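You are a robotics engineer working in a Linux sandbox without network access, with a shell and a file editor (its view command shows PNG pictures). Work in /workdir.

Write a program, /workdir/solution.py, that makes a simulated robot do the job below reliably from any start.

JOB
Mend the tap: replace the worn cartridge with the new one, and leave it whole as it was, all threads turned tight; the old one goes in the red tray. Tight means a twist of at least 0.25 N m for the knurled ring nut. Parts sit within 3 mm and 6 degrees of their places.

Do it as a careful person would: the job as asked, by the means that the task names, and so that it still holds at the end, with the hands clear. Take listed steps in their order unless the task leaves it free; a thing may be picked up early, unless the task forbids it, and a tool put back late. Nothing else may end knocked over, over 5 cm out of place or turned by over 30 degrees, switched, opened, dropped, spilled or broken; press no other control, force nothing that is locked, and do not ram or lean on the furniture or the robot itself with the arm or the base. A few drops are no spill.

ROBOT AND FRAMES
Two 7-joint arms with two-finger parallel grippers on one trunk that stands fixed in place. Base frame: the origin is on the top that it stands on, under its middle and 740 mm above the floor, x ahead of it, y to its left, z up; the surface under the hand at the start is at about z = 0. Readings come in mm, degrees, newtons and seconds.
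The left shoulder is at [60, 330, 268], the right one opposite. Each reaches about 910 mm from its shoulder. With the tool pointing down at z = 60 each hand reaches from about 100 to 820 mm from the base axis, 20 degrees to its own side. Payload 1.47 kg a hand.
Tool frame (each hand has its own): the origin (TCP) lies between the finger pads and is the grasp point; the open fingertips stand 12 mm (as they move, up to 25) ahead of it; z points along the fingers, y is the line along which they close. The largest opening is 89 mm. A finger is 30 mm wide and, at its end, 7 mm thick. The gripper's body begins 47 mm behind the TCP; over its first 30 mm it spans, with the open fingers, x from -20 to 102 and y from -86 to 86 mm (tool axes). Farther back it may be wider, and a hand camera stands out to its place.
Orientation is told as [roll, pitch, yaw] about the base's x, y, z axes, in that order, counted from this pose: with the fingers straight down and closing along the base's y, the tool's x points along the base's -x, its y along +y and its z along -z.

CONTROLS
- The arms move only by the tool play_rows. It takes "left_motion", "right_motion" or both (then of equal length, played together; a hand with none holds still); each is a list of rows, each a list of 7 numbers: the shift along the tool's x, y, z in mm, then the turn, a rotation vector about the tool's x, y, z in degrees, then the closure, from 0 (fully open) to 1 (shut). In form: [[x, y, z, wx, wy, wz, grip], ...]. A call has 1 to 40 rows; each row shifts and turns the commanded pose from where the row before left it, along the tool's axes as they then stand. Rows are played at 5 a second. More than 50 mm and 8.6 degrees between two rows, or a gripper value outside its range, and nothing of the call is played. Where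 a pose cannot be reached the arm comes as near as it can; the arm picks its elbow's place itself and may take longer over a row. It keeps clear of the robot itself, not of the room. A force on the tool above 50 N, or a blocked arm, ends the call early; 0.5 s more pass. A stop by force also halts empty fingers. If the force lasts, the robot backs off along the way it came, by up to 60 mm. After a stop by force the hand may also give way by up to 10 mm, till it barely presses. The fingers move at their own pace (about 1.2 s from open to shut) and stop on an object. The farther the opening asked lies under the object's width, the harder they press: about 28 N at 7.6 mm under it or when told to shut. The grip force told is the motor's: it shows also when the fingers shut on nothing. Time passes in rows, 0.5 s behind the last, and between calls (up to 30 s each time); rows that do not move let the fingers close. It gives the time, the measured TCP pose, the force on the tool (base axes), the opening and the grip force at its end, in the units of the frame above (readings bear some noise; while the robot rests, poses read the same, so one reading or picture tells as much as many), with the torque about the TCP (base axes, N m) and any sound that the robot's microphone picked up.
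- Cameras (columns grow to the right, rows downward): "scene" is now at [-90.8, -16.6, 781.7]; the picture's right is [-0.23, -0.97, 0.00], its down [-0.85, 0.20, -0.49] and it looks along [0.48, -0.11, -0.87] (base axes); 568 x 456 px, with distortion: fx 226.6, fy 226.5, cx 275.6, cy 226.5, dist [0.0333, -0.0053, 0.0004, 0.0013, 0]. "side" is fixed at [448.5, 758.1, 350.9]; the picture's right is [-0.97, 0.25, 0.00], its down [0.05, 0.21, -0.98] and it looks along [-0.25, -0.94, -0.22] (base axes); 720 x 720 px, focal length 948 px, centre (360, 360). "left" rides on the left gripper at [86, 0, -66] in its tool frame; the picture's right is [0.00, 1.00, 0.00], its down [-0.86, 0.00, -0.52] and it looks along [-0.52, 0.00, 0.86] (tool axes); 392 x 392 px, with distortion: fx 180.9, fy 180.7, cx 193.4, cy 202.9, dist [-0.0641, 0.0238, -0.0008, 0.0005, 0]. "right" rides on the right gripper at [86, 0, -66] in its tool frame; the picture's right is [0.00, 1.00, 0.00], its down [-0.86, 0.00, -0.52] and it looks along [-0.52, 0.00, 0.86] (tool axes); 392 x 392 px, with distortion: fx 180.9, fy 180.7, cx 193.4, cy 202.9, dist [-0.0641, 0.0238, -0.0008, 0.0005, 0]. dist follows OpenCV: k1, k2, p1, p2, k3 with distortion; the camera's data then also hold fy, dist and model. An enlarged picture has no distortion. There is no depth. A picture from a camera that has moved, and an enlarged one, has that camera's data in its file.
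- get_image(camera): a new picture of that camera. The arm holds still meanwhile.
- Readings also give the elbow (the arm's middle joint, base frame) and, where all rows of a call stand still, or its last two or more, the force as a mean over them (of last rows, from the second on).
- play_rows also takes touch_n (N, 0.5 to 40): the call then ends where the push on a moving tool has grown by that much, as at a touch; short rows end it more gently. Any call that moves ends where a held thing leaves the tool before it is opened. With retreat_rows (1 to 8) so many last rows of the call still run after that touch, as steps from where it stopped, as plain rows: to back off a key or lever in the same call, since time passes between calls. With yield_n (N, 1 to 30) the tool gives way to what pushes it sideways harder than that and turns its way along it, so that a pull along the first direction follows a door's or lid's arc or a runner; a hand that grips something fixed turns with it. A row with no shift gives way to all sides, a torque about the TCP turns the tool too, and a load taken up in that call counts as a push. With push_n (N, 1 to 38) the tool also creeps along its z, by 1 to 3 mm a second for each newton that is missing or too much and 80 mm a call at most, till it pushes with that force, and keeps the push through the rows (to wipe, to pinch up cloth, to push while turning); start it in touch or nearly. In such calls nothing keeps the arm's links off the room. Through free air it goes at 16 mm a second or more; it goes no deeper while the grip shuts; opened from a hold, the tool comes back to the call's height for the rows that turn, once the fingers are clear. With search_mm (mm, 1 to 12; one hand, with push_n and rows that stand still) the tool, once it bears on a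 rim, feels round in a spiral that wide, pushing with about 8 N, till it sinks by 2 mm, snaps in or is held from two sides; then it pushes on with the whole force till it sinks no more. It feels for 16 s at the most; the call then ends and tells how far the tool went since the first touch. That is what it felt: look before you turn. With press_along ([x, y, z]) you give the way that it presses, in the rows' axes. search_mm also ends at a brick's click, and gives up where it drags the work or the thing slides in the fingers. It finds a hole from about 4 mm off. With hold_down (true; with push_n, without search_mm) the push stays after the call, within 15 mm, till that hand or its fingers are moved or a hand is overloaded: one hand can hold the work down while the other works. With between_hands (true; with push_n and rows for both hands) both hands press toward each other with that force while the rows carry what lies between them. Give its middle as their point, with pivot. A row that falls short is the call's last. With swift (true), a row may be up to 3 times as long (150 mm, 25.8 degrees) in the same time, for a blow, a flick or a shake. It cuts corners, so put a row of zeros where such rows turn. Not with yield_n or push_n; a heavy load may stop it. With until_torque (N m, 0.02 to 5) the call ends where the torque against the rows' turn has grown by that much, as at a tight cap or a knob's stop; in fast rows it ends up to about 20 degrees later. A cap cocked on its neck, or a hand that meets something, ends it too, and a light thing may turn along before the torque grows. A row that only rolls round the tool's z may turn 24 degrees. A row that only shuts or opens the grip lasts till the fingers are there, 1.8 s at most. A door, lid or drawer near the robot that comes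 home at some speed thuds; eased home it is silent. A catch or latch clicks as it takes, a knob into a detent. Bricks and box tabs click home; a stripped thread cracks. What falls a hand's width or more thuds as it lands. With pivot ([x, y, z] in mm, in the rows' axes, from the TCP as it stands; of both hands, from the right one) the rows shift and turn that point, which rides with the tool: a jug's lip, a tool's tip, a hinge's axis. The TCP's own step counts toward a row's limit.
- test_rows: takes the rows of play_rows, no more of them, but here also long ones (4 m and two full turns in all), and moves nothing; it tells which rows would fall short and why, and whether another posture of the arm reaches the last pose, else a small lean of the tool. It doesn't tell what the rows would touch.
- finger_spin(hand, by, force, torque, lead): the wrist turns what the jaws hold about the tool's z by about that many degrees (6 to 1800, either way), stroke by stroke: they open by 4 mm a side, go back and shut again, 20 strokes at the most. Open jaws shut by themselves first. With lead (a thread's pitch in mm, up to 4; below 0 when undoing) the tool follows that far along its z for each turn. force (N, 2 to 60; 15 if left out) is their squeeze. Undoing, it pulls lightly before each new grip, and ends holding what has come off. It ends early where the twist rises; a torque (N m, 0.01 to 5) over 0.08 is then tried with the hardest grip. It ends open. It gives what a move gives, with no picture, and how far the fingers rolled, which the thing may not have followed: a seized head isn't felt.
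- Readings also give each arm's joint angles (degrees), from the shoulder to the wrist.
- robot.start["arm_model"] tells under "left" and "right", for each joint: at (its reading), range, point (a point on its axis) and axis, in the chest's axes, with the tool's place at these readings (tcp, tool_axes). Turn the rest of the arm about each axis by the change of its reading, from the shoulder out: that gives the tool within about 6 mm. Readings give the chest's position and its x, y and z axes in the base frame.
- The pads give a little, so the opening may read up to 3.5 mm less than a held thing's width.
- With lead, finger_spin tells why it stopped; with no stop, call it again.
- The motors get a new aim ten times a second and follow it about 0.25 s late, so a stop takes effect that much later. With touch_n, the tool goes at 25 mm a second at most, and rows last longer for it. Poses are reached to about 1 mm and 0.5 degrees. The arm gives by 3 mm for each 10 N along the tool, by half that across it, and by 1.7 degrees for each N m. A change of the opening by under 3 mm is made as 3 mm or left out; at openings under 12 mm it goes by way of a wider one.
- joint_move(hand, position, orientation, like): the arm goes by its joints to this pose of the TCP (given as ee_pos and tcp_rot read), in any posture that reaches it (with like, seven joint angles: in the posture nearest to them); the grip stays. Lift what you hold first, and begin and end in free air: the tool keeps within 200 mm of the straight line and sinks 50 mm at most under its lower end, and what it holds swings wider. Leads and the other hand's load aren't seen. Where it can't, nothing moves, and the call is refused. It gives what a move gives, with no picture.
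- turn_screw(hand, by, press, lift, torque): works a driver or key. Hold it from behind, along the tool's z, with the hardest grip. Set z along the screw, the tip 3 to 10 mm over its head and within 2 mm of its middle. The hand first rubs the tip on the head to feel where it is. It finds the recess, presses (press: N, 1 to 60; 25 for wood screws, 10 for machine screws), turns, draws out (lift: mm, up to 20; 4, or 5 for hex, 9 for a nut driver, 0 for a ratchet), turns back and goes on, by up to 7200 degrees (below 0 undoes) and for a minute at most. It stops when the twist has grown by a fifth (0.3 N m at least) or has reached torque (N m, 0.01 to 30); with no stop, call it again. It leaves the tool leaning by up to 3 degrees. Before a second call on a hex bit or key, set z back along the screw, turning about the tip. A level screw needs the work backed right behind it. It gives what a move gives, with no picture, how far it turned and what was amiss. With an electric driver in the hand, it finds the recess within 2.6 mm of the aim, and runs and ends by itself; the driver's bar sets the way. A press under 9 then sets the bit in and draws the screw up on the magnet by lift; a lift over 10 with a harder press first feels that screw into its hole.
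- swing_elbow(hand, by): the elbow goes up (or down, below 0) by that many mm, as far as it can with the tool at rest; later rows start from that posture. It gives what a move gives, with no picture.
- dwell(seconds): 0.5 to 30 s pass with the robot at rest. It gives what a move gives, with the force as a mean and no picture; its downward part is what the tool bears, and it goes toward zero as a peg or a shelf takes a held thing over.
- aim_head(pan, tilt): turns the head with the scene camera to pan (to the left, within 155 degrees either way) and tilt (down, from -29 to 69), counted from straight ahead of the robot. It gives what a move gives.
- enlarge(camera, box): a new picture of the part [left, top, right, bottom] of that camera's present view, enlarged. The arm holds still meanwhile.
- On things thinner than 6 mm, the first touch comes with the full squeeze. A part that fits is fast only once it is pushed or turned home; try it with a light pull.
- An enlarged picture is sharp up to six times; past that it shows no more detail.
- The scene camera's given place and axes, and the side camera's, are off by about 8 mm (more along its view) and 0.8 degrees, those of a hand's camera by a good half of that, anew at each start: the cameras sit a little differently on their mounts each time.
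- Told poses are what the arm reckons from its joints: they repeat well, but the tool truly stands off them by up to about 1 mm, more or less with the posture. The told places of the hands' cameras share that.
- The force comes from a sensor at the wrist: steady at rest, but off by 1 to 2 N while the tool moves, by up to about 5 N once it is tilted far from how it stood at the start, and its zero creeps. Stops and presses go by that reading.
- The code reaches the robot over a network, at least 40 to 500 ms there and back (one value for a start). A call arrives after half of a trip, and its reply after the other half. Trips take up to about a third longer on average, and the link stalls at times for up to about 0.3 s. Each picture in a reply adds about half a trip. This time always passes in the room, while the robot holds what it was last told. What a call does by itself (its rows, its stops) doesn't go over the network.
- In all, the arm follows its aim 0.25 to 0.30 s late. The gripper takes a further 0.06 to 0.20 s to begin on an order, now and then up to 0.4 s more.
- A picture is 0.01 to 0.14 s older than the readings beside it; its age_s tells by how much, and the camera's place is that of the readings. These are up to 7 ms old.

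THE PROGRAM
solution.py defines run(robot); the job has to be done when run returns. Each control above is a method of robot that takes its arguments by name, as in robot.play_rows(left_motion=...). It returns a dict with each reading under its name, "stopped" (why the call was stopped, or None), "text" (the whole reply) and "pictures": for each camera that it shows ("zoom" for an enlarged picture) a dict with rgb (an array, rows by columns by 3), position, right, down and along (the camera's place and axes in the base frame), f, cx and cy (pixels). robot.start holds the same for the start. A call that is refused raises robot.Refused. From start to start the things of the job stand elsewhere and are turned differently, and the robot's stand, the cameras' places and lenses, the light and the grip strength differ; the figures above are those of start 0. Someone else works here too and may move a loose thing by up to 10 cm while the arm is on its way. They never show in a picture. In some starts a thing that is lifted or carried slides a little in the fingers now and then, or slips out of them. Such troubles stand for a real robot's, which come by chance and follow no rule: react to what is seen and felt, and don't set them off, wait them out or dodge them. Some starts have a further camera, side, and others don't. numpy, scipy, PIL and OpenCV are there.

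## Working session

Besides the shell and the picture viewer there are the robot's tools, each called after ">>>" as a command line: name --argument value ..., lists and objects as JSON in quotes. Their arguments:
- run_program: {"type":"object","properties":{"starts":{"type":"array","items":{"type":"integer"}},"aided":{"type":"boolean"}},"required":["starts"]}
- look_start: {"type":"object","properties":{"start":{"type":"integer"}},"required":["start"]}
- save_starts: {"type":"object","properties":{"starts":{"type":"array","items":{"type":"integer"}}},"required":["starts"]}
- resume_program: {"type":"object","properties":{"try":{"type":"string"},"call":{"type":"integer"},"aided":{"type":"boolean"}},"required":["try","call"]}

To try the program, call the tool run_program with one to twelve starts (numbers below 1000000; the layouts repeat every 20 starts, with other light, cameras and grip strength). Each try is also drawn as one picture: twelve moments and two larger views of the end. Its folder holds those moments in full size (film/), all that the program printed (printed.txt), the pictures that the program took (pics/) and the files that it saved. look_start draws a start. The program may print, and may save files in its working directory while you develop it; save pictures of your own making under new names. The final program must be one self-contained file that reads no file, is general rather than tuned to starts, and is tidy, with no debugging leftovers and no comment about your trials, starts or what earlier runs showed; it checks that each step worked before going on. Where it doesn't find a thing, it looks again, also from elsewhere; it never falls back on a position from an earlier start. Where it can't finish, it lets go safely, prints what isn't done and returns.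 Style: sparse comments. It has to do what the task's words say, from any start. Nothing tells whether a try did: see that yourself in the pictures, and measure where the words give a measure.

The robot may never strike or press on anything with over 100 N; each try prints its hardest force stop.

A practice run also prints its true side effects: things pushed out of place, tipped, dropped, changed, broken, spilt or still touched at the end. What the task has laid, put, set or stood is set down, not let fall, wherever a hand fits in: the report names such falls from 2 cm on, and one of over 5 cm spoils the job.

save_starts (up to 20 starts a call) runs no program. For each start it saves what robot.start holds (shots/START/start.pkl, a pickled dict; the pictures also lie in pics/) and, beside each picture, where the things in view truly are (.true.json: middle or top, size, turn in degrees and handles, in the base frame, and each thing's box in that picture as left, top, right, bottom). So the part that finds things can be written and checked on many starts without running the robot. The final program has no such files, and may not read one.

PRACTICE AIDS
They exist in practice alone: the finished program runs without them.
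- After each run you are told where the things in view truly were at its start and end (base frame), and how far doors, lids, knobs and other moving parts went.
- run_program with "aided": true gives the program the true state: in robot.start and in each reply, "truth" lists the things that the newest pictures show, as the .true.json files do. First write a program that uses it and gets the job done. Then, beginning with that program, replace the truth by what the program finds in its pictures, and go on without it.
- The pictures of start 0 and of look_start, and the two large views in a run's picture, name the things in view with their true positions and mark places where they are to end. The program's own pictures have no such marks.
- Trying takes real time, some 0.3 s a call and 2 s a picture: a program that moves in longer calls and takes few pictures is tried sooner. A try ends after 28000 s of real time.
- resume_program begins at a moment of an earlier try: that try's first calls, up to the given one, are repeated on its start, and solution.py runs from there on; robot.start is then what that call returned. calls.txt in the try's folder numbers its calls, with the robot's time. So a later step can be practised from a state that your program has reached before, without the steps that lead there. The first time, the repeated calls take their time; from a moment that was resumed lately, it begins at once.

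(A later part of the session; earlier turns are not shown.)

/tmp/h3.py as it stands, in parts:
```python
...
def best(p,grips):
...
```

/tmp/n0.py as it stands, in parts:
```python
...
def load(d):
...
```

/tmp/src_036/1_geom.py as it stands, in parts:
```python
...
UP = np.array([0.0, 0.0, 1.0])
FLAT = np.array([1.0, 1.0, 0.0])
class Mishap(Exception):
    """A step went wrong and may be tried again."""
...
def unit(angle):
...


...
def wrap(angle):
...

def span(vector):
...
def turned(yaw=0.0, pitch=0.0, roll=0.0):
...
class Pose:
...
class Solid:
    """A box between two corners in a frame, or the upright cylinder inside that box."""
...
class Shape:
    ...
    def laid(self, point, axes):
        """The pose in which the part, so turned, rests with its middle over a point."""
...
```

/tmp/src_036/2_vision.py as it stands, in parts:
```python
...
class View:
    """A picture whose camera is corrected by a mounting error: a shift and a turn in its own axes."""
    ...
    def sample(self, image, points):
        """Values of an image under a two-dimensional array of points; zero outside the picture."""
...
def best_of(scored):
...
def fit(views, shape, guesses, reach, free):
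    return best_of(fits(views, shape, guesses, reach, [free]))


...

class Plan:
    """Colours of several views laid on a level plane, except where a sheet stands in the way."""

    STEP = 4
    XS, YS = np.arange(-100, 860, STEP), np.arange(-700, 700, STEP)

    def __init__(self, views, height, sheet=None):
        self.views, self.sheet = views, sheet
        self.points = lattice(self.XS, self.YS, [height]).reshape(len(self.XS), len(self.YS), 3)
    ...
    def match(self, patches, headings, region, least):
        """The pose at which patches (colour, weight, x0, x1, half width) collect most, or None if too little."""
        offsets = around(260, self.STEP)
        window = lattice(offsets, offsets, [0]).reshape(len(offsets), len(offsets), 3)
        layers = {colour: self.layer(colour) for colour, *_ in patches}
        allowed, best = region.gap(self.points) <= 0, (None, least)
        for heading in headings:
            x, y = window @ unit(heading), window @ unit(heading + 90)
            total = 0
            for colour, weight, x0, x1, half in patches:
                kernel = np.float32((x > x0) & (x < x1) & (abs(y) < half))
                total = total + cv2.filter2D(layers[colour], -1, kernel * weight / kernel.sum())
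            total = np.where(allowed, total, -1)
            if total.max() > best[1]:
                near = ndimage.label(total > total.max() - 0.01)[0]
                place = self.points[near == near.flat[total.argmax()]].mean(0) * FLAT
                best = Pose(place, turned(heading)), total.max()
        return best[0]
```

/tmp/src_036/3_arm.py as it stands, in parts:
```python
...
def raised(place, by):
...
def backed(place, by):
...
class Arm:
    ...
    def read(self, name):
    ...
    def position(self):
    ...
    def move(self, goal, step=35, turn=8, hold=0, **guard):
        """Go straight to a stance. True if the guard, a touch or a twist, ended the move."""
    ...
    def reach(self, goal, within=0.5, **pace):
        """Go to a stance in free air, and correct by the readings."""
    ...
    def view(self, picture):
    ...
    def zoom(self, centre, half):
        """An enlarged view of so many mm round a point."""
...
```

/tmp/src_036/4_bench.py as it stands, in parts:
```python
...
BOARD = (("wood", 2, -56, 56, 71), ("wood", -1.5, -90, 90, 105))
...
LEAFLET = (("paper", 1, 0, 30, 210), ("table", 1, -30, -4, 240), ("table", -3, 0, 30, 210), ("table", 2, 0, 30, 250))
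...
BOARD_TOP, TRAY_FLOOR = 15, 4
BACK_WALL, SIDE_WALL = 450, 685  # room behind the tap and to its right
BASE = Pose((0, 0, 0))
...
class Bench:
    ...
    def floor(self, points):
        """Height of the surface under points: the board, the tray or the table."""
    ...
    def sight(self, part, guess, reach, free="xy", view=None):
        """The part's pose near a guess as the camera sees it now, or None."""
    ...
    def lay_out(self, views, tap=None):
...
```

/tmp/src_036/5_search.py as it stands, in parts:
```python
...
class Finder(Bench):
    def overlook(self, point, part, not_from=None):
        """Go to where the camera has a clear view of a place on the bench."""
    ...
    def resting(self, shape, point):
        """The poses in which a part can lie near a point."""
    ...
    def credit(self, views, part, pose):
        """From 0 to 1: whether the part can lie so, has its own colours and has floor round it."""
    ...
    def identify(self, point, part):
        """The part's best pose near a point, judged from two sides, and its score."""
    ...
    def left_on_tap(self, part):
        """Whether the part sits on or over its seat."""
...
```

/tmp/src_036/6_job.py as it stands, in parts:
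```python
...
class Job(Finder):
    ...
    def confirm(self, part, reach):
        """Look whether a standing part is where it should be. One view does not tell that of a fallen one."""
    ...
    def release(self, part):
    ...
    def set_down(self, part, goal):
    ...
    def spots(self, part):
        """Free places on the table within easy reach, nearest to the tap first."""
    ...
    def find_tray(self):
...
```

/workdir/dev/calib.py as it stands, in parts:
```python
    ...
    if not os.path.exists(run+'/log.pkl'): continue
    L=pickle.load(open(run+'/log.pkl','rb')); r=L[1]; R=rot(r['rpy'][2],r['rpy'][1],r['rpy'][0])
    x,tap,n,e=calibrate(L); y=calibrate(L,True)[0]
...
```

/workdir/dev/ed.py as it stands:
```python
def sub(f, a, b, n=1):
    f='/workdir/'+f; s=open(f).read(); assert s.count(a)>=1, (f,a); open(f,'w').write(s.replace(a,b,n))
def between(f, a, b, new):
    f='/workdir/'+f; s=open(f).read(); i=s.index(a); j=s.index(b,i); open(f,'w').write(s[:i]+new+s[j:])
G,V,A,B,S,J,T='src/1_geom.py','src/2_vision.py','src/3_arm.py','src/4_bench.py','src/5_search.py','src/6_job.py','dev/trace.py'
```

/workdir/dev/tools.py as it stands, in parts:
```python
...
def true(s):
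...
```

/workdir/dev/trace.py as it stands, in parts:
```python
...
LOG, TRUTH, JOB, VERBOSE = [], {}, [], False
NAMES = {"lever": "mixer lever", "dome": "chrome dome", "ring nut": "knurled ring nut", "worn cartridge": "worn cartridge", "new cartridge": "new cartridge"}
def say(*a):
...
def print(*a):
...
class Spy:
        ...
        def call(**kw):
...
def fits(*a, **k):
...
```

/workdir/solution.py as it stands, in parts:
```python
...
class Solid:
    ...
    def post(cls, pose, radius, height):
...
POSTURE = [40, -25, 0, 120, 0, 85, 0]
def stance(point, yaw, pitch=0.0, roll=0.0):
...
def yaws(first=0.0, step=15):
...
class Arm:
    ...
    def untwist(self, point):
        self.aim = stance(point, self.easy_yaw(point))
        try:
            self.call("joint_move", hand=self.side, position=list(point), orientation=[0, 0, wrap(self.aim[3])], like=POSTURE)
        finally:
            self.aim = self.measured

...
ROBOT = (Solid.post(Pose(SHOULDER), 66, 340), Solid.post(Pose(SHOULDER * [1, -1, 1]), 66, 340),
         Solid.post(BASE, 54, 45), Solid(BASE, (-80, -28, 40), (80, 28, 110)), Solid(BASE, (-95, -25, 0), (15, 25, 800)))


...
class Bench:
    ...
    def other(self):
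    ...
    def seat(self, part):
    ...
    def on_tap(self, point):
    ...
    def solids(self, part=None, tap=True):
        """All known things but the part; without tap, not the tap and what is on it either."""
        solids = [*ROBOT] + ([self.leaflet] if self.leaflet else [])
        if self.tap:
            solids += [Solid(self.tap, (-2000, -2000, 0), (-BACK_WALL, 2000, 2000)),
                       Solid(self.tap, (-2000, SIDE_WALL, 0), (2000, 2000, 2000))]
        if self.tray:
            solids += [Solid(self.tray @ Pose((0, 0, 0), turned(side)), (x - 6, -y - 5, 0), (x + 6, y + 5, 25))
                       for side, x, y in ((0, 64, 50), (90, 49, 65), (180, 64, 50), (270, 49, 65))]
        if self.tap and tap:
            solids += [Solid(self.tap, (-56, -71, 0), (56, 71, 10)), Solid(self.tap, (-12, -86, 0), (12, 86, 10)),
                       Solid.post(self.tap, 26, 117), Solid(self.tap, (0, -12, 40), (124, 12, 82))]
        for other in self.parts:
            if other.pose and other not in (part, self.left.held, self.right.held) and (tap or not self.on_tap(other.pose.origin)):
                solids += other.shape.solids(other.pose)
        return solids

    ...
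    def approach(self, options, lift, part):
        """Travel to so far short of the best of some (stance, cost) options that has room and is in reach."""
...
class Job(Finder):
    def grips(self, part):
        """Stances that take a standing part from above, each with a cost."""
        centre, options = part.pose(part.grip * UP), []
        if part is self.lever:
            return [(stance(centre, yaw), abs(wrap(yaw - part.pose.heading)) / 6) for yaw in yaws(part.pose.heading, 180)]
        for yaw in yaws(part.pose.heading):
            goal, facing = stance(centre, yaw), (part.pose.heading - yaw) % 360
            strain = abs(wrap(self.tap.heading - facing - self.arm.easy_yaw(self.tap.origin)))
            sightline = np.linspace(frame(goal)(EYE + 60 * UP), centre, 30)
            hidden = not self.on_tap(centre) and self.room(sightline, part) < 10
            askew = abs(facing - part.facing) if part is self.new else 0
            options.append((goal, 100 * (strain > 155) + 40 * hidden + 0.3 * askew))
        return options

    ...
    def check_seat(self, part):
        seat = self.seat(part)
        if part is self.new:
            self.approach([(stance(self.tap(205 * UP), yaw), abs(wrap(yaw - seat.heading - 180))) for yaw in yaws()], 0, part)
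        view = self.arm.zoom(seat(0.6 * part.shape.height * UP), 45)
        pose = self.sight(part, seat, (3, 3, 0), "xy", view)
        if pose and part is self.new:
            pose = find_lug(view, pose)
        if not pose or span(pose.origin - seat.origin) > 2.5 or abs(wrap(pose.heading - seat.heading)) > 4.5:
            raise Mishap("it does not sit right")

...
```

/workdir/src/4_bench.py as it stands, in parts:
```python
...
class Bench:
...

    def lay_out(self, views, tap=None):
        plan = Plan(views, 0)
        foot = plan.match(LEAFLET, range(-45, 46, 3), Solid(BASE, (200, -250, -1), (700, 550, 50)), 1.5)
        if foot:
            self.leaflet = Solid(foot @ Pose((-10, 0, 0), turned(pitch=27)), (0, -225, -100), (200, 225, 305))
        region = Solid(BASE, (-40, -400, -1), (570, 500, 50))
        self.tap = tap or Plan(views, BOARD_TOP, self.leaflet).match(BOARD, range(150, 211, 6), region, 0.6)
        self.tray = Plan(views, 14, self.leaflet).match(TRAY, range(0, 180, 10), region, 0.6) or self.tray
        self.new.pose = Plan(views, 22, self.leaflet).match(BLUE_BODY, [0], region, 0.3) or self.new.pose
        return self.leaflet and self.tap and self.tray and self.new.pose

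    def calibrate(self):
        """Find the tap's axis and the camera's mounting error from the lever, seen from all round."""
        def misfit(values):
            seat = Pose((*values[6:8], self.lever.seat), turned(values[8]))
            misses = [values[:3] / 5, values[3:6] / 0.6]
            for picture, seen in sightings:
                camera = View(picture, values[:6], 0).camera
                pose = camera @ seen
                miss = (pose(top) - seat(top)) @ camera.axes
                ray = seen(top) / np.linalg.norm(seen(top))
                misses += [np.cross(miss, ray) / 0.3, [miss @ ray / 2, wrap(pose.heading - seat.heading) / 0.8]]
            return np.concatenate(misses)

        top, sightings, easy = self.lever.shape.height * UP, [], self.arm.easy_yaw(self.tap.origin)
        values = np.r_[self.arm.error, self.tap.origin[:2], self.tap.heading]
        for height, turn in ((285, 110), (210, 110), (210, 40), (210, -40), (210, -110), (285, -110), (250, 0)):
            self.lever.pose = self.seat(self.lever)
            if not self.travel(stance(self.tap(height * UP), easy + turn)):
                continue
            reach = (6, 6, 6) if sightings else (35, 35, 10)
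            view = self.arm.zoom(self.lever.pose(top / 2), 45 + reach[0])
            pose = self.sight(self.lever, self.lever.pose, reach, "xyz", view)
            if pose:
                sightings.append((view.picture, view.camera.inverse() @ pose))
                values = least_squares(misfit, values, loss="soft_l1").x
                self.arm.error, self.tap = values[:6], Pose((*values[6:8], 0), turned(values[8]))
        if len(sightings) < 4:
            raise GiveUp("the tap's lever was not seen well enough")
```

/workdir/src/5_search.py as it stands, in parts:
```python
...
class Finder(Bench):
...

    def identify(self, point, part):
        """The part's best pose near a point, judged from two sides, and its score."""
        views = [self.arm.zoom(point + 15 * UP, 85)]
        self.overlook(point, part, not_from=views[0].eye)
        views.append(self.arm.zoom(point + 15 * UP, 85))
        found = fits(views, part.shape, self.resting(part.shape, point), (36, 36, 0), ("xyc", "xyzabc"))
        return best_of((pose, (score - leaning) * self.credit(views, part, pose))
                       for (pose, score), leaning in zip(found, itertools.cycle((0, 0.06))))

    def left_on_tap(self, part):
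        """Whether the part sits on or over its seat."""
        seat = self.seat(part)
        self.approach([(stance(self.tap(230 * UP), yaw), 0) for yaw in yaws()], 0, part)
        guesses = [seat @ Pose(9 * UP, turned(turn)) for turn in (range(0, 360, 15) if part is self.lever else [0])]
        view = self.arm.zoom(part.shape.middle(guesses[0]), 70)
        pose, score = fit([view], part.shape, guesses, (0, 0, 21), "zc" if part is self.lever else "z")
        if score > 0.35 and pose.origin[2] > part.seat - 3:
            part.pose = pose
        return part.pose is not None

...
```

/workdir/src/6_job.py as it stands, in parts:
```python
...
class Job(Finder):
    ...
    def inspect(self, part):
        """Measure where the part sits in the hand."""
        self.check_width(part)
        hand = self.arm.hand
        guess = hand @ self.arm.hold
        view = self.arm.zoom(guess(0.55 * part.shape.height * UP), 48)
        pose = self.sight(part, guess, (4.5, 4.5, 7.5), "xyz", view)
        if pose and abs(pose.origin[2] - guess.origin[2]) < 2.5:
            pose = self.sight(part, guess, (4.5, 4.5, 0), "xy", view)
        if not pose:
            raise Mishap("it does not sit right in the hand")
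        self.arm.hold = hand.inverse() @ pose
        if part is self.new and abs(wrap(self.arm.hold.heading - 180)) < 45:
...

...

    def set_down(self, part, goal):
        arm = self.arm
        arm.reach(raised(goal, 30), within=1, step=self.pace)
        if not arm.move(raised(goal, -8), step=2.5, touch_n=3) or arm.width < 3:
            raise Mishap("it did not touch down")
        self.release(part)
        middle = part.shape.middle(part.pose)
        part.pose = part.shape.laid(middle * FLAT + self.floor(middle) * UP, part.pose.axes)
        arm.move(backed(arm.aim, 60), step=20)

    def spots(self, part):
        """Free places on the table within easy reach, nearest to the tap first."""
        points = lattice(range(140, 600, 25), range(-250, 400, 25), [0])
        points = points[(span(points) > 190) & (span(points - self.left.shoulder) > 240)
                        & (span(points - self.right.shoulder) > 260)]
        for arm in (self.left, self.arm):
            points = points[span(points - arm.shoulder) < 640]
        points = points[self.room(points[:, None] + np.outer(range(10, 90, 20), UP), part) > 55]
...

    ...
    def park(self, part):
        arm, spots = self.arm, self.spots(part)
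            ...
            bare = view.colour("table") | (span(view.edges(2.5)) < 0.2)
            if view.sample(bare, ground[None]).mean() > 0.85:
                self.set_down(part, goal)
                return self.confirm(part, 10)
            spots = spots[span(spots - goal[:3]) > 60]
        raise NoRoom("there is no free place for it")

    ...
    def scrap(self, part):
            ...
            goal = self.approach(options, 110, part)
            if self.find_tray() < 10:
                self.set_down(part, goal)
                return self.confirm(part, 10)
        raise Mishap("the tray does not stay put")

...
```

```bash
cd /workdir; cat > /tmp/k5.py <<'E'
import re,glob,numpy as np
np.set_printoptions(precision=1,suppress=True,linewidth=200)
rows=[]
for f in sorted(glob.glob('runs/02[89]_*/log.txt')+glob.glob('runs/03*/log.txt')):
    L=open(f).read().split('\n')
    for i,l in enumerate(L):
        m=re.match(r'\s*inspect (.*?) hold \[(.*?)\]',l)
        if not m: continue
        S=[]
        for k in (i-2,i-1):
            s=re.match(r'\s*sight (.*?) \[(.*?)\] \[(.*?)\] \S+ ?(?:err \[(.*?)\])?',L[k])
            if s and L[k].startswith('      sight'): S.append((float(s[2]),np.array(s[3].split(),float),s[4] and np.array(s[4].split(),float)))
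        rows.append((f.split('/')[1],m[1],np.array(m[2].split(),float),S))
print(len(rows))
for name in ('lever','dome','ring nut','worn cartridge','new cartridge'):
    R=[r for r in rows if r[1]==name]; two=[r for r in R if len(r[3])==2]
    dz=np.array([r[3][0][1][2]-r[3][1][1][2] for r in two]); ds=np.array([r[3][0][0]-r[3][1][0] for r in two])
    A=[r for r in two if r[3][0][2] is not None]
    e0=np.array([r[3][0][2] for r in A]); e1=np.array([r[3][1][2] for r in A])
    print('==',name,len(R),'dz',np.percentile(dz,[2,10,50,90,98]),'ds',np.percentile(ds*100,[10,50,90,98]))
    print('   free  xy err',np.percentile(np.hypot(*e0.T[:2]),[50,90,100]),'z',e0[:,2].mean().round(1),e0[:,2].std().round(1),' forced xy',np.percentile(np.hypot(*e1.T[:2]),[50,90,100]),'z',e1[:,2].mean().round(1),e1[:,2].std().round(1))
    for r in R:
        if len(r[3])==1 or r[3][0][1][2]-r[3][1][1][2]<-0.9 or abs(r[2][0]-0.6)>1.6: print('     ',r[0],r[2],*[(s[0],s[1][2],s[2]) for s in r[3]])
E
python3 /tmp/k5.py | sed 's/np.float64//g; s/array//g' | cut -c1-170
```

```text
505
== lever 132 dz [-0.4 -0.3  0.1  0.6  0.9] ds [0. 0. 1. 2.]
   free  xy err [0.7 1.1 2.1] z 0.3 0.9  forced xy [0.7 1.2 2.2] z 0.2 0.9
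      036_start106 [ -0.1  -0.4 -31.8] (0.75, (164.8), None)
== dome 123 dz [-0.2  0.2  0.6  1.   1.4] ds [ 0.   2.   6.  11.9]
   free  xy err [1.  1.7 2.3] z 0.7 0.4  forced xy [0.7 1.3 2.1] z 0.1 0.4
      028_start9 [ -1.1  -0.2 -26.2] (0.57, (174.0), ([ 2.1, -1. ,  0. ])) (0.57, (173.8), ([ 1.9, -0.9, -0.2]))
      029_start61 [ -1.5  -0.1 -20.8] (0.56, (180.1), ([0.3, 1.8, 1.1]))
      029_start68 [ -1.2   0.7 -26.3] (0.68, (40.5), ([ 2. , -0.7,  0.5])) (0.68, (40.5), ([ 2. , -0.7,  0.5]))
      030_start15 [ -1.3   0.4 -25.3] (0.51, (173.4), ([ 0.7, -0.6,  0.4])) (0.51, (173.2), ([ 0.6, -0.5,  0.2]))
      030_start67 [ -1.4   0.3 -26.4] (0.54, (174.4), ([ 0.1, -0.4,  0.4])) (0.54, (174.6), ([ 0.1, -0.6,  0.6]))
      030_start67 [ -1.2   0.1 -26.4] (0.54, (174.5), ([ 0.2, -0.5,  0.5])) (0.54, (174.4), ([ 0.1, -0.4,  0.4]))
      035_start13 [ -1.3   0.1 -25.8] (0.7, (40.4), ([ 1.1, -1.2,  0.4])) (0.69, (40.0), ([ 0.9, -0.8,  0. ]))
      035_start3 [ -1.1   0.6 -25.8] (0.53, (174.3), ([ 0.7, -1.2,  0.3])) (0.49, (173.5), ([ 0.3, -0.5, -0.5]))
      036_start104 [ -1.1   0.4 -26.5] (0.63, (174.2), None) (0.62, (173.9), None)
      036_start105 [ -1.    0.2 -21.4] (0.55, (179.0), None)
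      036_start105 [ -0.5   0.3 -22.7] (0.56, (176.6), None)
== ring nut 130 dz [-0.6  0.2  0.8  1.3  1.4] ds [0. 1. 4. 6.]
   free  xy err [1.  1.7 2.5] z 1.0 0.4  forced xy [0.8 1.4 2. ] z 0.2 0.5
      028_start14 [ -1.1   0.3 -24. ] (0.76, (173.8), ([ 0.3, -0.4,  0.8])) (0.76, (173.9), ([ 0.4, -0.3,  0.9]))
      029_start61 [ -1.1  -0.2 -24. ] (0.79, (173.2), ([0.2, 0.5, 1.2])) (0.78, (173.9), ([0.9, 0.9, 1.9]))
      029_start64 [ -1.2  -0.  -24. ] (0.79, (173.1), ([-0.2,  0.2,  1.1])) (0.78, (173.7), ([0.2, 0.5, 1.7]))
      029_start66 [  1.4  -0.  -30.2] (0.81, (167.7), ([-0.3, -0.8,  0.7]))
      035_start10 [ -1.6   0.2 -24. ] (0.81, (173.6), ([1.2, 2. , 0.6])) (0.81, (173.2), ([0.9, 1.7, 0.2]))
      035_start3 [ -1.1   0.1 -24.1] (0.83, (41.2), ([ 0.8, -1.7,  1.2])) (0.8, (40.3), ([ 0.1, -1. ,  0.3]))
      036_start107 [ -2.4   0.4 -24.4] (0.8, (171.7), None) (0.69, (173.9), None)
      036_start107 [  2.4   0.4 -24.8] (0.61, (176.7), None) (0.58, (175.5), None)
      036_start109 [ -2.6  -0.  -24. ] (0.8, (172.5), None) (0.74, (174.3), None)
== worn cartridge 43 dz [-0.8 -0.6  0.1  1.1  1.5] ds [0.  0.  2.  3.2]
   free  xy err [0.9 1.4 1.6] z 0.5 0.8  forced xy [0.8 1.1 1.6] z 0.2 0.6
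      036_start102 [ -1.3   0.2 -67.2] (0.55, (130.2), None) (0.53, (131.0), None)
      036_start109 [ -0.1   0.3 -70.4] (0.65, (129.9), None)
      036_start110 [  1.7   0.2 -70.5] (0.56, (130.5), None)
      036_start111 [ -1.2   0.2 -66.9] (0.6, (131.6), None) (0.6, (131.7), None)
== new cartridge 77 dz [-0.4 -0.2  0.2  0.7  1.7] ds [0.  0.  1.  5.6]
   free  xy err [0.6 1.2 1.8] z 0.3 0.4  forced xy [0.7 1.3 2.2] z 0.0 0.6
      028_start14 [  0.5   0.2 -71.7] (0.6, (36.4), ([ 0.5, -0.3,  0.4]))
      029_start60 [ -1.3  -0.4 -66.5] (0.58, (40.9), ([0.1, 0. , 0.9])) (0.58, (40.3), ([0.1, 0.6, 0.3]))
      029_start60 [ -0.7   0.  -70.5] (0.61, (125.7), ([ 0.8,  1.4, -0.3]))
      029_start69 [  0.    0.2 -69.6] (0.61, (125.7), ([-0.4,  0.8,  0.7]))
      035_start15 [ -0.2   0.5 -71.7] (0.6, (34.7), ([-0. , -0.3,  0.7]))
      035_start15 [ -2.6  -0.3 -67.1] (0.59, (127.6), ([ 0.2, -1.4,  0.6])) (0.54, (129.1), ([-1.5, -1.6,  2.1]))
      036_start108 [  0.3  -0.1 -70.3] (0.58, (36.3), None)
```

```bash
cd /workdir; for s in 100 101 102 103 104 105 106 107 108 109 110 111; do grep "lay_out" runs/036_start$s/log.txt | tail -1 | sed 's/.*views/views/; s/array//; s/None//g' | cut -c1-150; done; sed -n 1,38p runs/036_start101/log.txt | grep -v "test_rows\|sight lever\|stow" | cut -c1-190
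```

```text
views 3 tap (([319.8,  50.3,   0. ]), -180)  tray [ 226. -132.    0.]  leaflet [466.  40.   0.] new [204.  76.   0.]  
views 3 tap (([219.8, 150.4,   0. ]), -180)  tray [ 272. -194.    0.]  leaflet [678.  -4.   0.] new [380.  34.   0.]  
views 3 tap (([170. , 199.7,   0. ]), -180)  tray [ 174. -160.    0.]  leaflet [308.  233.5   0. ] new [196. -10.   0.]  
views 3 tap (([170.8, 149.7,   0. ]), 180)  tray [260. -56.   0.]  leaflet [346.7 278.4   0. ] new [244.  56.   0.]  
views 3 tap (([319.8,  49.7,   0. ]), -180)  tray [ 388. -156.    0.]  leaflet [534.1 115.6   0. ] new [240. 108.   0.]  
views 3 tap (([169.8, 150. ,   0. ]), 180)  tray [188. -80.   0.]  leaflet [334.3 217.4   0. ] new [224.  36.   0.]  
views 3 tap (([220.2, 150.3,   0. ]), 180)  tray [ 278.7 -181.3    0. ]  leaflet [394.5 240.9   0. ] new [280. -20.   0.]  
views 3 tap (([169.9, 149.8,   0. ]), 179)  tray [  49.3 -177.3    0. ]  leaflet [402.  125.5   0. ] new [270. 168.   0.]  
views 3 tap (([269.7, 249.6,   0. ]), -180)  tray [358.  54.   0.]  leaflet [406.  397.5   0. ] new [172. 108.   0.]  
views 3 tap (([319.8, 150.1,   0. ]), 180)  tray [ 264. -154.    0.]  leaflet [466.5 337.1   0. ] new [248.  32.   0.]  
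views 3 tap (([220.7, 200.4,   0. ]), 180)  tray [164. -12.   0.]  leaflet [414.1 213.    0. ] new [316.8 198.4   0. ]  
views 3 tap (([269.2, 100.1,   0. ]), 180)  tray [ 338. -126.    0.]  leaflet [432.4 139.2   0. ] new [340.   4.   0.]  
  lay_out  views 3 tap (array([224., 140.,   0.]), 180) None tray [ 272.5 -193.     0. ] None leaflet [366.3 350.6   0. ] new [382.  28.   0.] None 
  calibrate  error [ 3.2 -1.5 -5.5  0.1  0.4  0.2] tap [219.8 150.4   0. ] -179.9 None [26s]
  lay_out  views 3 tap (array([219.8, 150.4,   0. ]), -180) None tray [ 272. -194.    0.] None leaflet [678.  -4.   0.] new [380.  34.   0.] None 
survey  #49 t=46 at l [219.8 150.2 250.1 130.5  -0.2  -0.1] F=[-0.2 -0.1  0.3] w=88.7 [43s]
      approach lever [219.8 150.4 167.  180.1   0.    0. ] strain 48 room 107 q [ 39.1 -49.1   7.5 155.8   6.   73.3  42.3] 
    grasp lever #59 t=64 at l [220.1 150.2 167.5 180.    0.3   0. ] F=[-0.2 -0.3  0.3] w=41.5 
   #62 play_rows ['heard: pop']
    bear  to 175.5 dF [-0.1  0.  -1.3] #62 t=67 at l [219.8 150.3 173.1 180.    0.3   0. ] F=[-0.2 -0.1 -1.1] w=41.5 
    inspect lever hold [  0.9  -0.4 -23.5] 1.1  
    approach lever [340.7 274.5  23.5 168.9   0.3   0. ] strain 0 room 44 q [ 27.2 -27.8 -17.6 162.6 -11.7  44.5   9.1] 
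    approach lever [365.1 174.2  23.5 123.1   0.3   0. ] strain -30 room 41 q [ 45.9 -15.1 -19.5 152.6  -7.5  41.4 -24.2] 
    approach lever [189.9 -50.8  23.5 108.9   0.3   0. ] strain 0 room 46 q [ 62.9  -3.    8.4 141.1   0.2  41.5   0. ] 
    release lever #81 t=98 at l [190.4 -50.4  24.3 108.8   0.3  -0.2] F=[-0.2 -0.1  0.3] w=54.2 
transfer lever #83 t=99 at l [189.9 -50.1  84.4 108.8   0.4  -0.2] F=[-0.2 -0.2  0.1] w=54.2 [63s]
      approach dome [219.8 150.4 131.  135.1   0.    0. ] strain 3 room 114 q [ 52.9 -47.5  -4.1 161.2  -3.3  66.3   6.7] 
    grasp dome #91 t=111 at l [219.9 150.1 130.8 135.2  -0.1  -0.1] F=[-0.4 -0.2  0.3] w=52.4 
   #94 play_rows ['heard: pop']
    bear  to 138.8 dF [ 0.1  0.1 -0.3] #94 t=114 at l [219.8 149.1 136.7 135.2  -0.1  -0.1] F=[-0.1 -0.2 -0.3] w=52.4 
      sight dome [0.58] [220.3 149.  174.9] -179.9  
      sight dome [0.53] [219.5 149.6 174. ] -179.9  
    inspect dome hold [  0.1   0.2 -25.8] 44.9  
    approach dome [340.2 175.1  25.8 151.   -0.1   0. ] strain -0 room 30 q [ 42.4 -19.4 -14.  156.2  -6.8  42.8   5.2] 
    approach dome [340.2 250.1  25.8 164.1  -0.1   0. ] strain -0 room 38 q [ 33.8 -26.8 -19.3 161.2 -12.2  45.    9.3] 
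    release dome #108 t=134 at l [339.8 250.   54.3 164.1  -0.1  -0.1] F=[-0.4 -0.2 -0.3] w=65.1 
    sight dome [0.22] None None  
  park RAISED Mishap('it is not where it was') #110 t=135 at l [339.4 250.2 114.7 164.1   0.   -0.1] F=[-0.3 -0.2 -0.2] w=65.1 [0.22]
!! dome: it is not where it was
```

```bash
cd /workdir; cat > /tmp/k6.py <<'E'
import glob,pickle,os,json,re
out=[]
truth={}
for s in range(20):
    for f in glob.glob(f'/workdir/shots/{s}/pics/*.true.json')+glob.glob(f'/workdir/shots/{s}/*.true.json'):
        d=json.load(open(f)); d=d['things'] if isinstance(d,dict) else d
        for t in d: truth.setdefault(s,{})[t['name']]=t
for run in sorted(os.listdir('/workdir/runs')):
    if run[:3]<'024' or run[:3] in ('031','032','033','034'): continue
    try: L=pickle.load(open(f'/workdir/runs/{run}/log.pkl','rb'))
    except Exception as e: continue
    V=[r for r in L if r['tag']=='survey' and r['kind']=='get_image']
    if len(V)<3: continue
    s=int(run.split('start')[1]); T={**truth.get(s%20,{}),**{k:v for r in L[:4] for k,v in r['T'].items()}}
    out.append(dict(run=run,pics=[r['pic'] for r in V],green=L[-1]['green'] if L[-1]['green'] is not None and L[-1]['pic'].get('f') and False else V[-1]['green'],error=[r for r in L if r['tag'].startswith('transfer')][0]['error'],T=T))
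pickle.dump(out,open('/tmp/surveys.pkl','wb')); print(len(out), [k for k in out[-1]['T']], out[-1]['T']['leaflet'])
E
python3 /tmp/k6.py; cat > /tmp/k7.py <<'E'
exec(open('/tmp/h1.py').read().split("L=pickle")[0])
import sys,inspect
src=open('/workdir/src/2_vision.py').read(); exec(src[src.index('class Plan'):].replace('return best[0]','return best'))
S=pickle.load(open('/tmp/surveys.pkl','rb'))[int(sys.argv[1])::2]
for d in S:
    T=d['T']; lf=T['leaflet']; n=unit(lf['yaw']+90); foot=np.array(lf['centre'])*FLAT-100*n; tap=np.array(T['chrome dome']['centre'])*FLAT
    row=[d['run']]
    for err in (np.zeros(6),d['error']):
        views=[View(p,err,d['green']) for p in d['pics']]
        region = Solid(BASE, (-40, -400, -1), (570, 500, 50))
        t,ts=Plan(views,BOARD_TOP).match(BOARD, range(150, 211, 6), region, 0.3)
        plan=Plan(views,0)
        a,sa=plan.match(LEAFLET, range(-45, 46, 3), Solid(t,(-340,-350,-1),(-60,350,50)), 0.5)
        w,sw=plan.match(LEAFLET, range(-45, 46, 3), Solid(t,(-600,-400,-1),(-400,400,50)), 0.5)
        row+=[round(span(t.origin-tap)),round(ts,2),round((a.origin-foot)@n),round((a.origin-foot)@unit(lf['yaw'])),round(wrap(a.heading-lf['yaw']-90)),round(sa,2),round(sw,2)]
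    print(*row,flush=True)
E
(python3 /tmp/k7.py 0 > /tmp/k7_0.txt & python3 /tmp/k7.py 1 > /tmp/k7_1.txt; wait); cat /tmp/k7_?.txt > /tmp/k7.txt; python3 - <<'E'
import numpy as np
R=[l.split() for l in open('/tmp/k7.txt')]; A=np.array([r[1:] for r in R],float); np.set_printoptions(suppress=True,linewidth=200,precision=2)
print(len(R)); print('taperr tapscore  lf_n lf_t lf_head lfscore wall | same calibrated'); print(np.percentile(A,[0,10,50,90,100],axis=0))
for r,a in zip(R,A):
    if a[0]>20 or a[5]<1.75 or a[12]<1.75 or abs(a[10])>25 or a[13]>a[12]-0.05: print(*r)
E
```

```text
0
taperr tapscore  lf_n lf_t lf_head lfscore wall | same calibratedTraceback (most recent call last):
  File "/tmp/k6.py", line 15, in <module>
    out.append(dict(run=run,pics=[r['pic'] for r in V],green=L[-1]['green'] if L[-1]['green'] is not None and L[-1]['pic'].get('f') and False else V[-1]['green'],error=[r for r in L if r['tag'].startswith('transfer')][0]['error'],T=T))
                                                                                                                                                                        ~~~~~~~~~~~~~~~~~~~~~~~~~~~~~~~~~~~~~~~~~~~~~~~~~^^^
IndexError: list index out of range
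Traceback (most recent call last):
Traceback (most recent call last):
  File "/tmp/k7.py", line 4, in <module>
    S=pickle.load(open('/tmp/surveys.pkl','rb'))[int(sys.argv[1])::2]
                  ~~~~^^^^^^^^^^^^^^^^^^^^^^^^^
  File "/tmp/k7.py", line 4, in <module>
    S=pickle.load(open('/tmp/surveys.pkl','rb'))[int(sys.argv[1])::2]
                  ~~~~^^^^^^^^^^^^^^^^^^^^^^^^^
FileNotFoundError: [Errno 2] No such file or directory: '/tmp/surveys.pkl'
FileNotFoundError: [Errno 2] No such file or directory: '/tmp/surveys.pkl'
Traceback (most recent call last):
  File "<stdin>", line 3, in <module>
IndexError: index -1 is out of bounds for axis 0 with size 0
```

```bash
cd /workdir; sed -i "s/error=\[r for r in L if r\['tag'\].startswith('transfer')\]\[0\]\['error'\]/error=[r for r in L if 'calibrate' in r['tag']][-1]['error']/; s/    if len(V)<3: continue/    if len(V)<3 or not any('calibrate' in r['tag'] for r in L): continue/" /tmp/k6.py; python3 /tmp/k6.py || exit; cat > /tmp/k8.py <<'E'
import numpy as np
R=[l.split() for l in open('/tmp/k7.txt')]; A=np.array([r[1:] for r in R],float); np.set_printoptions(suppress=True,linewidth=200,precision=2)
print(len(R)); print('taperr tapscore  lf_n lf_t lf_head lfscore wall | same calibrated'); print(np.percentile(A,[0,10,50,90,100],axis=0))
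for r,a in zip(R,A):
    if a[0]>20 or a[5]<1.75 or a[12]<1.75 or abs(a[10])>25 or a[13]>a[12]-0.05: print(*r)
E
time (OMP_NUM_THREADS=1 python3 /tmp/k7.py 0 > /tmp/k7_0.txt & OMP_NUM_THREADS=1 python3 /tmp/k7.py 1 > /tmp/k7_1.txt; wait); cat /tmp/k7_?.txt > /tmp/k7.txt; python3 /tmp/k8.py
```

```text
85 ['new cartridge', 'chrome dome', 'mixer lever', 'worn cartridge', 'scrap', 'leaflet', 'red tray'] {'name': 'leaflet', 'centre': [536.0, 139.0, 133.0], 'size': [420.0, 193.0, 265.0], 'yaw': -90.0, 'tilt': 0, 'foot_top_z': [0.0, 265.0], 'box': [-11, 162, 256, 321]}
85
taperr tapscore  lf_n lf_t lf_head lfscore wall | same calibrated
[[  0.     1.05  -7.   -15.    -1.     1.91   1.31   0.     1.12   3.   -17.    -1.     1.87   1.31]
 [  2.     1.16   2.   -10.    -0.6    2.04   1.38   2.     1.2    4.   -11.    -1.     2.04   1.37]
 [  5.     1.23   8.    -4.     1.     2.13   1.86   2.     1.23   7.    -3.     1.     2.14   1.85]
 [ 10.     1.28  12.     2.6    2.     2.18   2.02   4.     1.29   9.     1.6    2.     2.18   2.03]
 [ 14.     1.3   18.    10.     4.     2.23   2.1    8.     1.32  12.     6.     2.     2.21   2.1 ]]
025_start14 6 1.25 4 -7 0 2.05 2.09 2 1.26 6 -3 0 2.04 2.08
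036_start101 11 1.27 10 -3 1 2.07 2.06 0 1.24 5 -6 1 2.06 2.09
026_start48 7 1.09 18 -13 0 2.12 2.1 6 1.15 9 -6 0 2.14 2.1
027_start54 3 1.2 3 -9 0 2.05 2.0 2 1.25 5 -5 0 2.05 2.0
028_start14 6 1.25 4 -7 0 2.04 2.02 2 1.25 4 -7 0 2.04 2.02
030_start14 6 1.25 4 -7 0 2.04 2.02 2 1.25 4 -7 0 2.04 2.02
real	1m39.446s
user	3m13.102s
sys	0m1.020s
```

```bash
cd /workdir; python3 - <<'E'
exec(open('/workdir/dev/ed.py').read())
between(B,'    def lay_out(','        self.tray = Plan(views, 14','''    def lay_out(self, views, tap=None):
        region = Solid(BASE, (-40, -400, -1), (570, 500, 50))
        self.tap = tap or Plan(views, BOARD_TOP).match(BOARD, range(150, 211, 6), region, 0.8)
        if not self.tap:
            return False
        behind = Solid(self.tap, (110 - BACK_WALL, -350, -1), (-60, 350, 50))
        foot = Plan(views, 0).match(LEAFLET, range(-45, 46, 3), behind, 1.5)
        if foot:
            self.leaflet = Solid(foot @ Pose((-10, 0, 0), turned(pitch=27)), (0, -225, -100), (200, 225, 305))
''')
sub(B,'return self.leaflet and self.tap and self.tray and self.new.pose','return self.leaflet and self.tray and self.new.pose')
sub(J,'''        if pose and abs(pose.origin[2] - guess.origin[2]) < 2.5:
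            pose = self.sight(part, guess, (4.5, 4.5, 0), "xy", view)
''','''        if pose:
            lower = np.clip(pose.origin[2] - guess.origin[2], 0.2, 1.4)  # a free fit comes out a little high
            pose = self.sight(part, Pose(-lower * UP) @ pose, (3, 3, 0), "xy", view)
''')
between(J,'    def set_down(','    def spots(','''    def set_down(self, part, goal):
        """Lower the part until it rests, and let go. False if something is in its way."""
        arm = self.arm
        arm.reach(raised(goal, 40), within=1, step=self.pace)
        if not arm.move(raised(goal, -8), step=2.5, touch_n=3) or arm.width < 3:
            raise Mishap("it did not touch down")
        if arm.position[2] > goal[2] + 16:
            arm.move(raised(goal, 70), step=7)
            return False
        self.release(part)
        middle = part.shape.middle(part.pose)
        part.pose = part.shape.laid(middle * FLAT + self.floor(middle) * UP, part.pose.axes)
        arm.move(backed(arm.aim, 60), step=20)
        self.confirm(part, 10)
        return True

''')
sub(J,'''            if view.sample(bare, ground[None]).mean() > 0.85:
                self.set_down(part, goal)
                return self.confirm(part, 10)
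''','''            if view.sample(bare, ground[None]).mean() > 0.85 and self.set_down(part, goal):
                return
''')
sub(J,'''            if self.find_tray() < 10:
                self.set_down(part, goal)
                return self.confirm(part, 10)
        raise Mishap("the tray does not stay put")''','''            if self.find_tray() < 10 and self.set_down(part, goal):
                return
        raise Mishap("it cannot be set down in the tray")''')
E
grep -A14 "lever: stopped in row 6" runs/036_start108/log.txt | grep -v "test_rows\|stow" | cut -c1-200; grep -B12 "lever: it is not where" runs/036_start108/log.txt | grep -v "test_rows\|stow" | cut -c1-200; grep -B4 -A8 "nut: it is not where" runs/036_start109/log.txt runs/036_start101/log.txt -h | grep -v "test_rows\|stow" | cut -c1-170
```

```text
!! lever: stopped in row 6 (left hand): the held thing left the tool; the commanded pose is now the measured one
      release lever #70 t=118 at l [216.6  -0.9  53.2 145.1  -0.1  -0.1] F=[-0.1 -0.4 -0.1] w=60.8 
    free_hands  #73 t=121 at l [216.9  -0.9 205.7 145.   -0.1  -0.1] F=[-0.1 -0.2 -0.5] w=60.8 
      approach lever [214.8  -0.9 200.  120.    0.    0. ] strain 5 room 112 q [ 32.1 -21.2  30.7 139.9  12.2  59.3  -5.2] 
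        approach lever [218.5  10.2 200.   30.    0.    0. ] strain -86 room 103 q [ 46.7 -20.6  16.  141.5   6.3  58.6 -91.3] 
      identify lever at [218.5  10.2   0. ] [[0.64, 0.64]] -> 0.59 (array([227.4,  22.3,  13.5]), 0, 0)  [17s]
    search lever None [21s]
    find_tray  moved 2 None 
  recover lever #83 t=134 at l [218.7   9.  200.6  30.2  -0.2   0. ] F=[-0.1  0.1 -0.2] w=60.8 [34s]
      approach lever [227.4  22.3  23.  154.7   0.    0. ] strain 36 room 37 q [ 31.   -8.4  31.3 151.8   7.5  35.9  30.3] 
      sight lever [0.15] None None  
    grasp RAISED Mishap('it is not where it was') #88 t=153 at l [227.6  21.6  83.4 154.4  -0.3  -0.2] F=[-0.2 -0.6 -0.2] w=54.7 [0.15]
!! lever: it is not where it was
      release lever #70 t=118 at l [216.6  -0.9  53.2 145.1  -0.1  -0.1] F=[-0.1 -0.4 -0.1] w=60.8 
    free_hands  #73 t=121 at l [216.9  -0.9 205.7 145.   -0.1  -0.1] F=[-0.1 -0.2 -0.5] w=60.8 
      approach lever [214.8  -0.9 200.  120.    0.    0. ] strain 5 room 112 q [ 32.1 -21.2  30.7 139.9  12.2  59.3  -5.2] 
        approach lever [218.5  10.2 200.   30.    0.    0. ] strain -86 room 103 q [ 46.7 -20.6  16.  141.5   6.3  58.6 -91.3] 
      identify lever at [218.5  10.2   0. ] [[0.64, 0.64]] -> 0.59 (array([227.4,  22.3,  13.5]), 0, 0)  [17s]
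    search lever None [21s]
    find_tray  moved 2 None 
  recover lever #83 t=134 at l [218.7   9.  200.6  30.2  -0.2   0. ] F=[-0.1  0.1 -0.2] w=60.8 [34s]
      approach lever [227.4  22.3  23.  154.7   0.    0. ] strain 36 room 37 q [ 31.   -8.4  31.3 151.8   7.5  35.9  30.3] 
      sight lever [0.15] None None  
    grasp RAISED Mishap('it is not where it was') #88 t=153 at l [227.6  21.6  83.4 154.4  -0.3  -0.2] F=[-0.2 -0.6 -0.2] w=54.7 [0.15]
!! lever: it is not where it was
transfer new cartridge #264 t=430 at l [320.1 150.1 204.7  15.1   0.    0. ] F=[ 0.  -0.4 -0.9] w=40.8 [91s]
      approach ring nut [465.3 -25.4  24.  139.1   0.    0. ] strain 0 room 49 q [ 39.5  23.5   1.8 111.1  -1.   45.7   0.8] 
      sight ring nut [0.08] None None  
    grasp RAISED Mishap('it is not where it was') #268 t=436 at l [464.9 -24.9  83.1 138.9  -0.3   0. ] F=[ 0.1 -0.3 -0.6] w=56.8 [0.08]
!! ring nut: it is not where it was
    free_hands  #272 t=441 at l [464.6 -24.7 206.2 138.9  -0.2   0. ] F=[-0.1  0.  -1. ] w=56.8 
      approach ring nut [465.3 -25.3 200.  150.    0.    0. ] strain 11 room 49 q [ 39.7  14.2   1.7 103.8  -0.6  61.8  11.7] 
        approach ring nut [455.8 -40.7 200.   60.    0.    0. ] strain -77 room 103 q [ 34.7  15.1   9.3 102.7  -2.6  62.2 -74.9] 
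      identify ring nut at [455.8 -40.7   0. ] [[0.57, 0.81]] -> 0.67 (array([480.1, -85.4,   9.8]), 11, -43)  
    search ring nut None 
        approach ring nut [482.2 -87.4  27.  135.    0.    0. ] strain -0 room 104 q [43.5 32.4  1.5 96.1 -1.1 51.4  0.7] 
      grasp ring nut #290 t=472 at l [482.1 -87.   27.  135.2   0.1  -0.1] F=[ 0.  -0.4 -0.2] w=44.5 
--
transfer new cartridge #328 t=447 at l [219.5 150.5 205.3   0.    0.   -0.2] F=[-0.5  0.2 -0.3] w=40.9 [75s]
      approach ring nut [316.2 275.   24.  182.6   0.    0. ] strain 15 room 26 q [  4.1 -27.5   9.6 169.    7.2  38.5   9.4] 
      sight ring nut [0.06] None None  
    grasp RAISED Mishap('it is not where it was') #332 t=454 at l [315.3 275.1  84.3 182.5  -0.1   0.1] F=[-0.5  0.1 -0.1] w=56.1 [0.06]
!! ring nut: it is not where it was
    free_hands  #336 t=458 at l [315.5 275.  204.5 182.5   0.    0.1] F=[-0.3  0.2 -0.3] w=56.1 
      approach ring nut [316.1 275.  200.  180.    0.    0. ] strain 12 room 109 q [  4.4 -42.1   7.  156.8   5.2  65.1   7.6] 
      approach ring nut [316. 324. 200. 180.   0.   0.] strain 1 room 143 q [  0.2 -43.4   0.9 157.8   0.7  65.7   0.8] 
        approach ring nut [321.8 336.2 200.  270.    0.    0. ] strain 89 room 126 q [-13.  -42.8  10.6 156.9   7.8  65.5  81.7] 
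      identify ring nut at [321.8 336.2   0. ] [[0.92, 0.93]] -> 0.92 (array([325.8, 352.8,   8.9]), 0, 0)  
    search ring nut None 
  recover ring nut #350 t=470 at l [321.8 336.  199.5 270.2   0.1   0. ] F=[-0.2  0.1 -0.3] w=56.1 [17s]
```

```bash
cd /workdir; grep -A12 "lever: it is not where" runs/036_start108/log.txt | grep "identify\|grasp\|sight" | cut -c1-200; python3 - <<'E'
exec(open('/workdir/dev/ed.py').read())
between(S,'    def identify(','    def left_on_tap(','''    def identify(self, point, part, centred=False):
        """The part's best pose near a point, judged from two sides, and its score."""
        views = [self.arm.zoom(point + 15 * UP, 85)]
        self.overlook(point, part, not_from=views[0].eye)
        views.append(self.arm.zoom(point + 15 * UP, 85))
        found = fits(views, part.shape, self.resting(part.shape, point), (36, 36, 0), ("xyc", "xyzabc"))
        pose, score = best_of((pose, (score - leaning) * self.credit(views, part, pose))
                              for (pose, score), leaning in zip(found, itertools.cycle((0, 0.06))))
        middle = part.shape.middle(pose)
        if not centred and score > 0.6 * part.likeness and span(middle - point) > 35:
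            return self.identify(middle * FLAT + point[2] * UP, part, centred=True)
        return pose, score

''')
E
./mk dev/trace.py; awk 'length>120 {print FILENAME": "FNR": "length}' src/*.py
```

```text
      identify lever at [173.8  53.9   0. ] [[0.38, 0.45]] -> 0.35 (array([144.8,  64. ,  13.5]), 0, 0)  
      identify lever at [135.5  42.1   0. ] [[0.71, 0.72]] -> 0.66 (array([144.9,  64.4,  13.5]), 0, 0)  [16s]
        sight lever [0.6] [145.1  63.5   0. ] 154.7  
src/3_arm.py: 187: 126
src/4_bench.py: 16: 121
src/4_bench.py: 80: 131
src/6_job.py: 15: 122
src/6_job.py: 313: 126
```

```bash
cd /workdir; python3 - <<'E'
exec(open('/workdir/dev/ed.py').read())
sub(S,'''            return self.identify(middle * FLAT + point[2] * UP, part, centred=True)
''','''            return best_of([(pose, score), self.identify(middle * FLAT + point[2] * UP, part, centred=True)])
''')
sub(J,'''            lower = np.clip(pose.origin[2] - guess.origin[2], 0.2, 1.4)  # a free fit comes out a little high
''','''            # One view tells depth poorly, so the height is drawn toward the expected one.
            lower = np.clip(pose.origin[2] - guess.origin[2], 0.2, 1.4)
''')
sub(A,'''            self.call("joint_move", hand=self.side, position=list(point), orientation=[0, 0, wrap(self.aim[3])], like=POSTURE)
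''','''            self.call("joint_move", hand=self.side, position=list(point), orientation=[0, 0, wrap(self.aim[3])],
                      like=POSTURE)
''')
sub(B,'''         Solid.post(BASE, 54, 45), Solid(BASE, (-80, -28, 40), (80, 28, 110)), Solid(BASE, (-95, -25, 0), (15, 25, 800)))''','''         Solid.post(BASE, 54, 45), Solid(BASE, (-80, -28, 40), (80, 28, 110)),
         Solid(BASE, (-95, -25, 0), (15, 25, 800)))''')
sub(B,'''            if other.pose and other not in (part, self.left.held, self.right.held) and (tap or not self.on_tap(other.pose.origin)):
''','''            rests = other.pose and other not in (part, self.left.held, self.right.held)
            if rests and (tap or not self.on_tap(other.pose.origin)):
''')
sub(J,'''            return [(stance(centre, yaw), abs(wrap(yaw - part.pose.heading)) / 6) for yaw in yaws(part.pose.heading, 180)]
''','''            turns = yaws(part.pose.heading, 180)
            return [(stance(centre, yaw), abs(wrap(yaw - part.pose.heading)) / 6) for yaw in turns]
''')
sub(J,'''            self.approach([(stance(self.tap(205 * UP), yaw), abs(wrap(yaw - seat.heading - 180))) for yaw in yaws()], 0, part)
''','''            options = [(stance(self.tap(205 * UP), yaw), abs(wrap(yaw - seat.heading - 180))) for yaw in yaws()]
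            self.approach(options, 0, part)
''')
E
./mk dev/trace.py; awk 'length>120 {print FILENAME": "FNR": "length}' src/*.py; python3 -m pyflakes src/../solution.py 2>/dev/null | head
```

```text
(no output)
```

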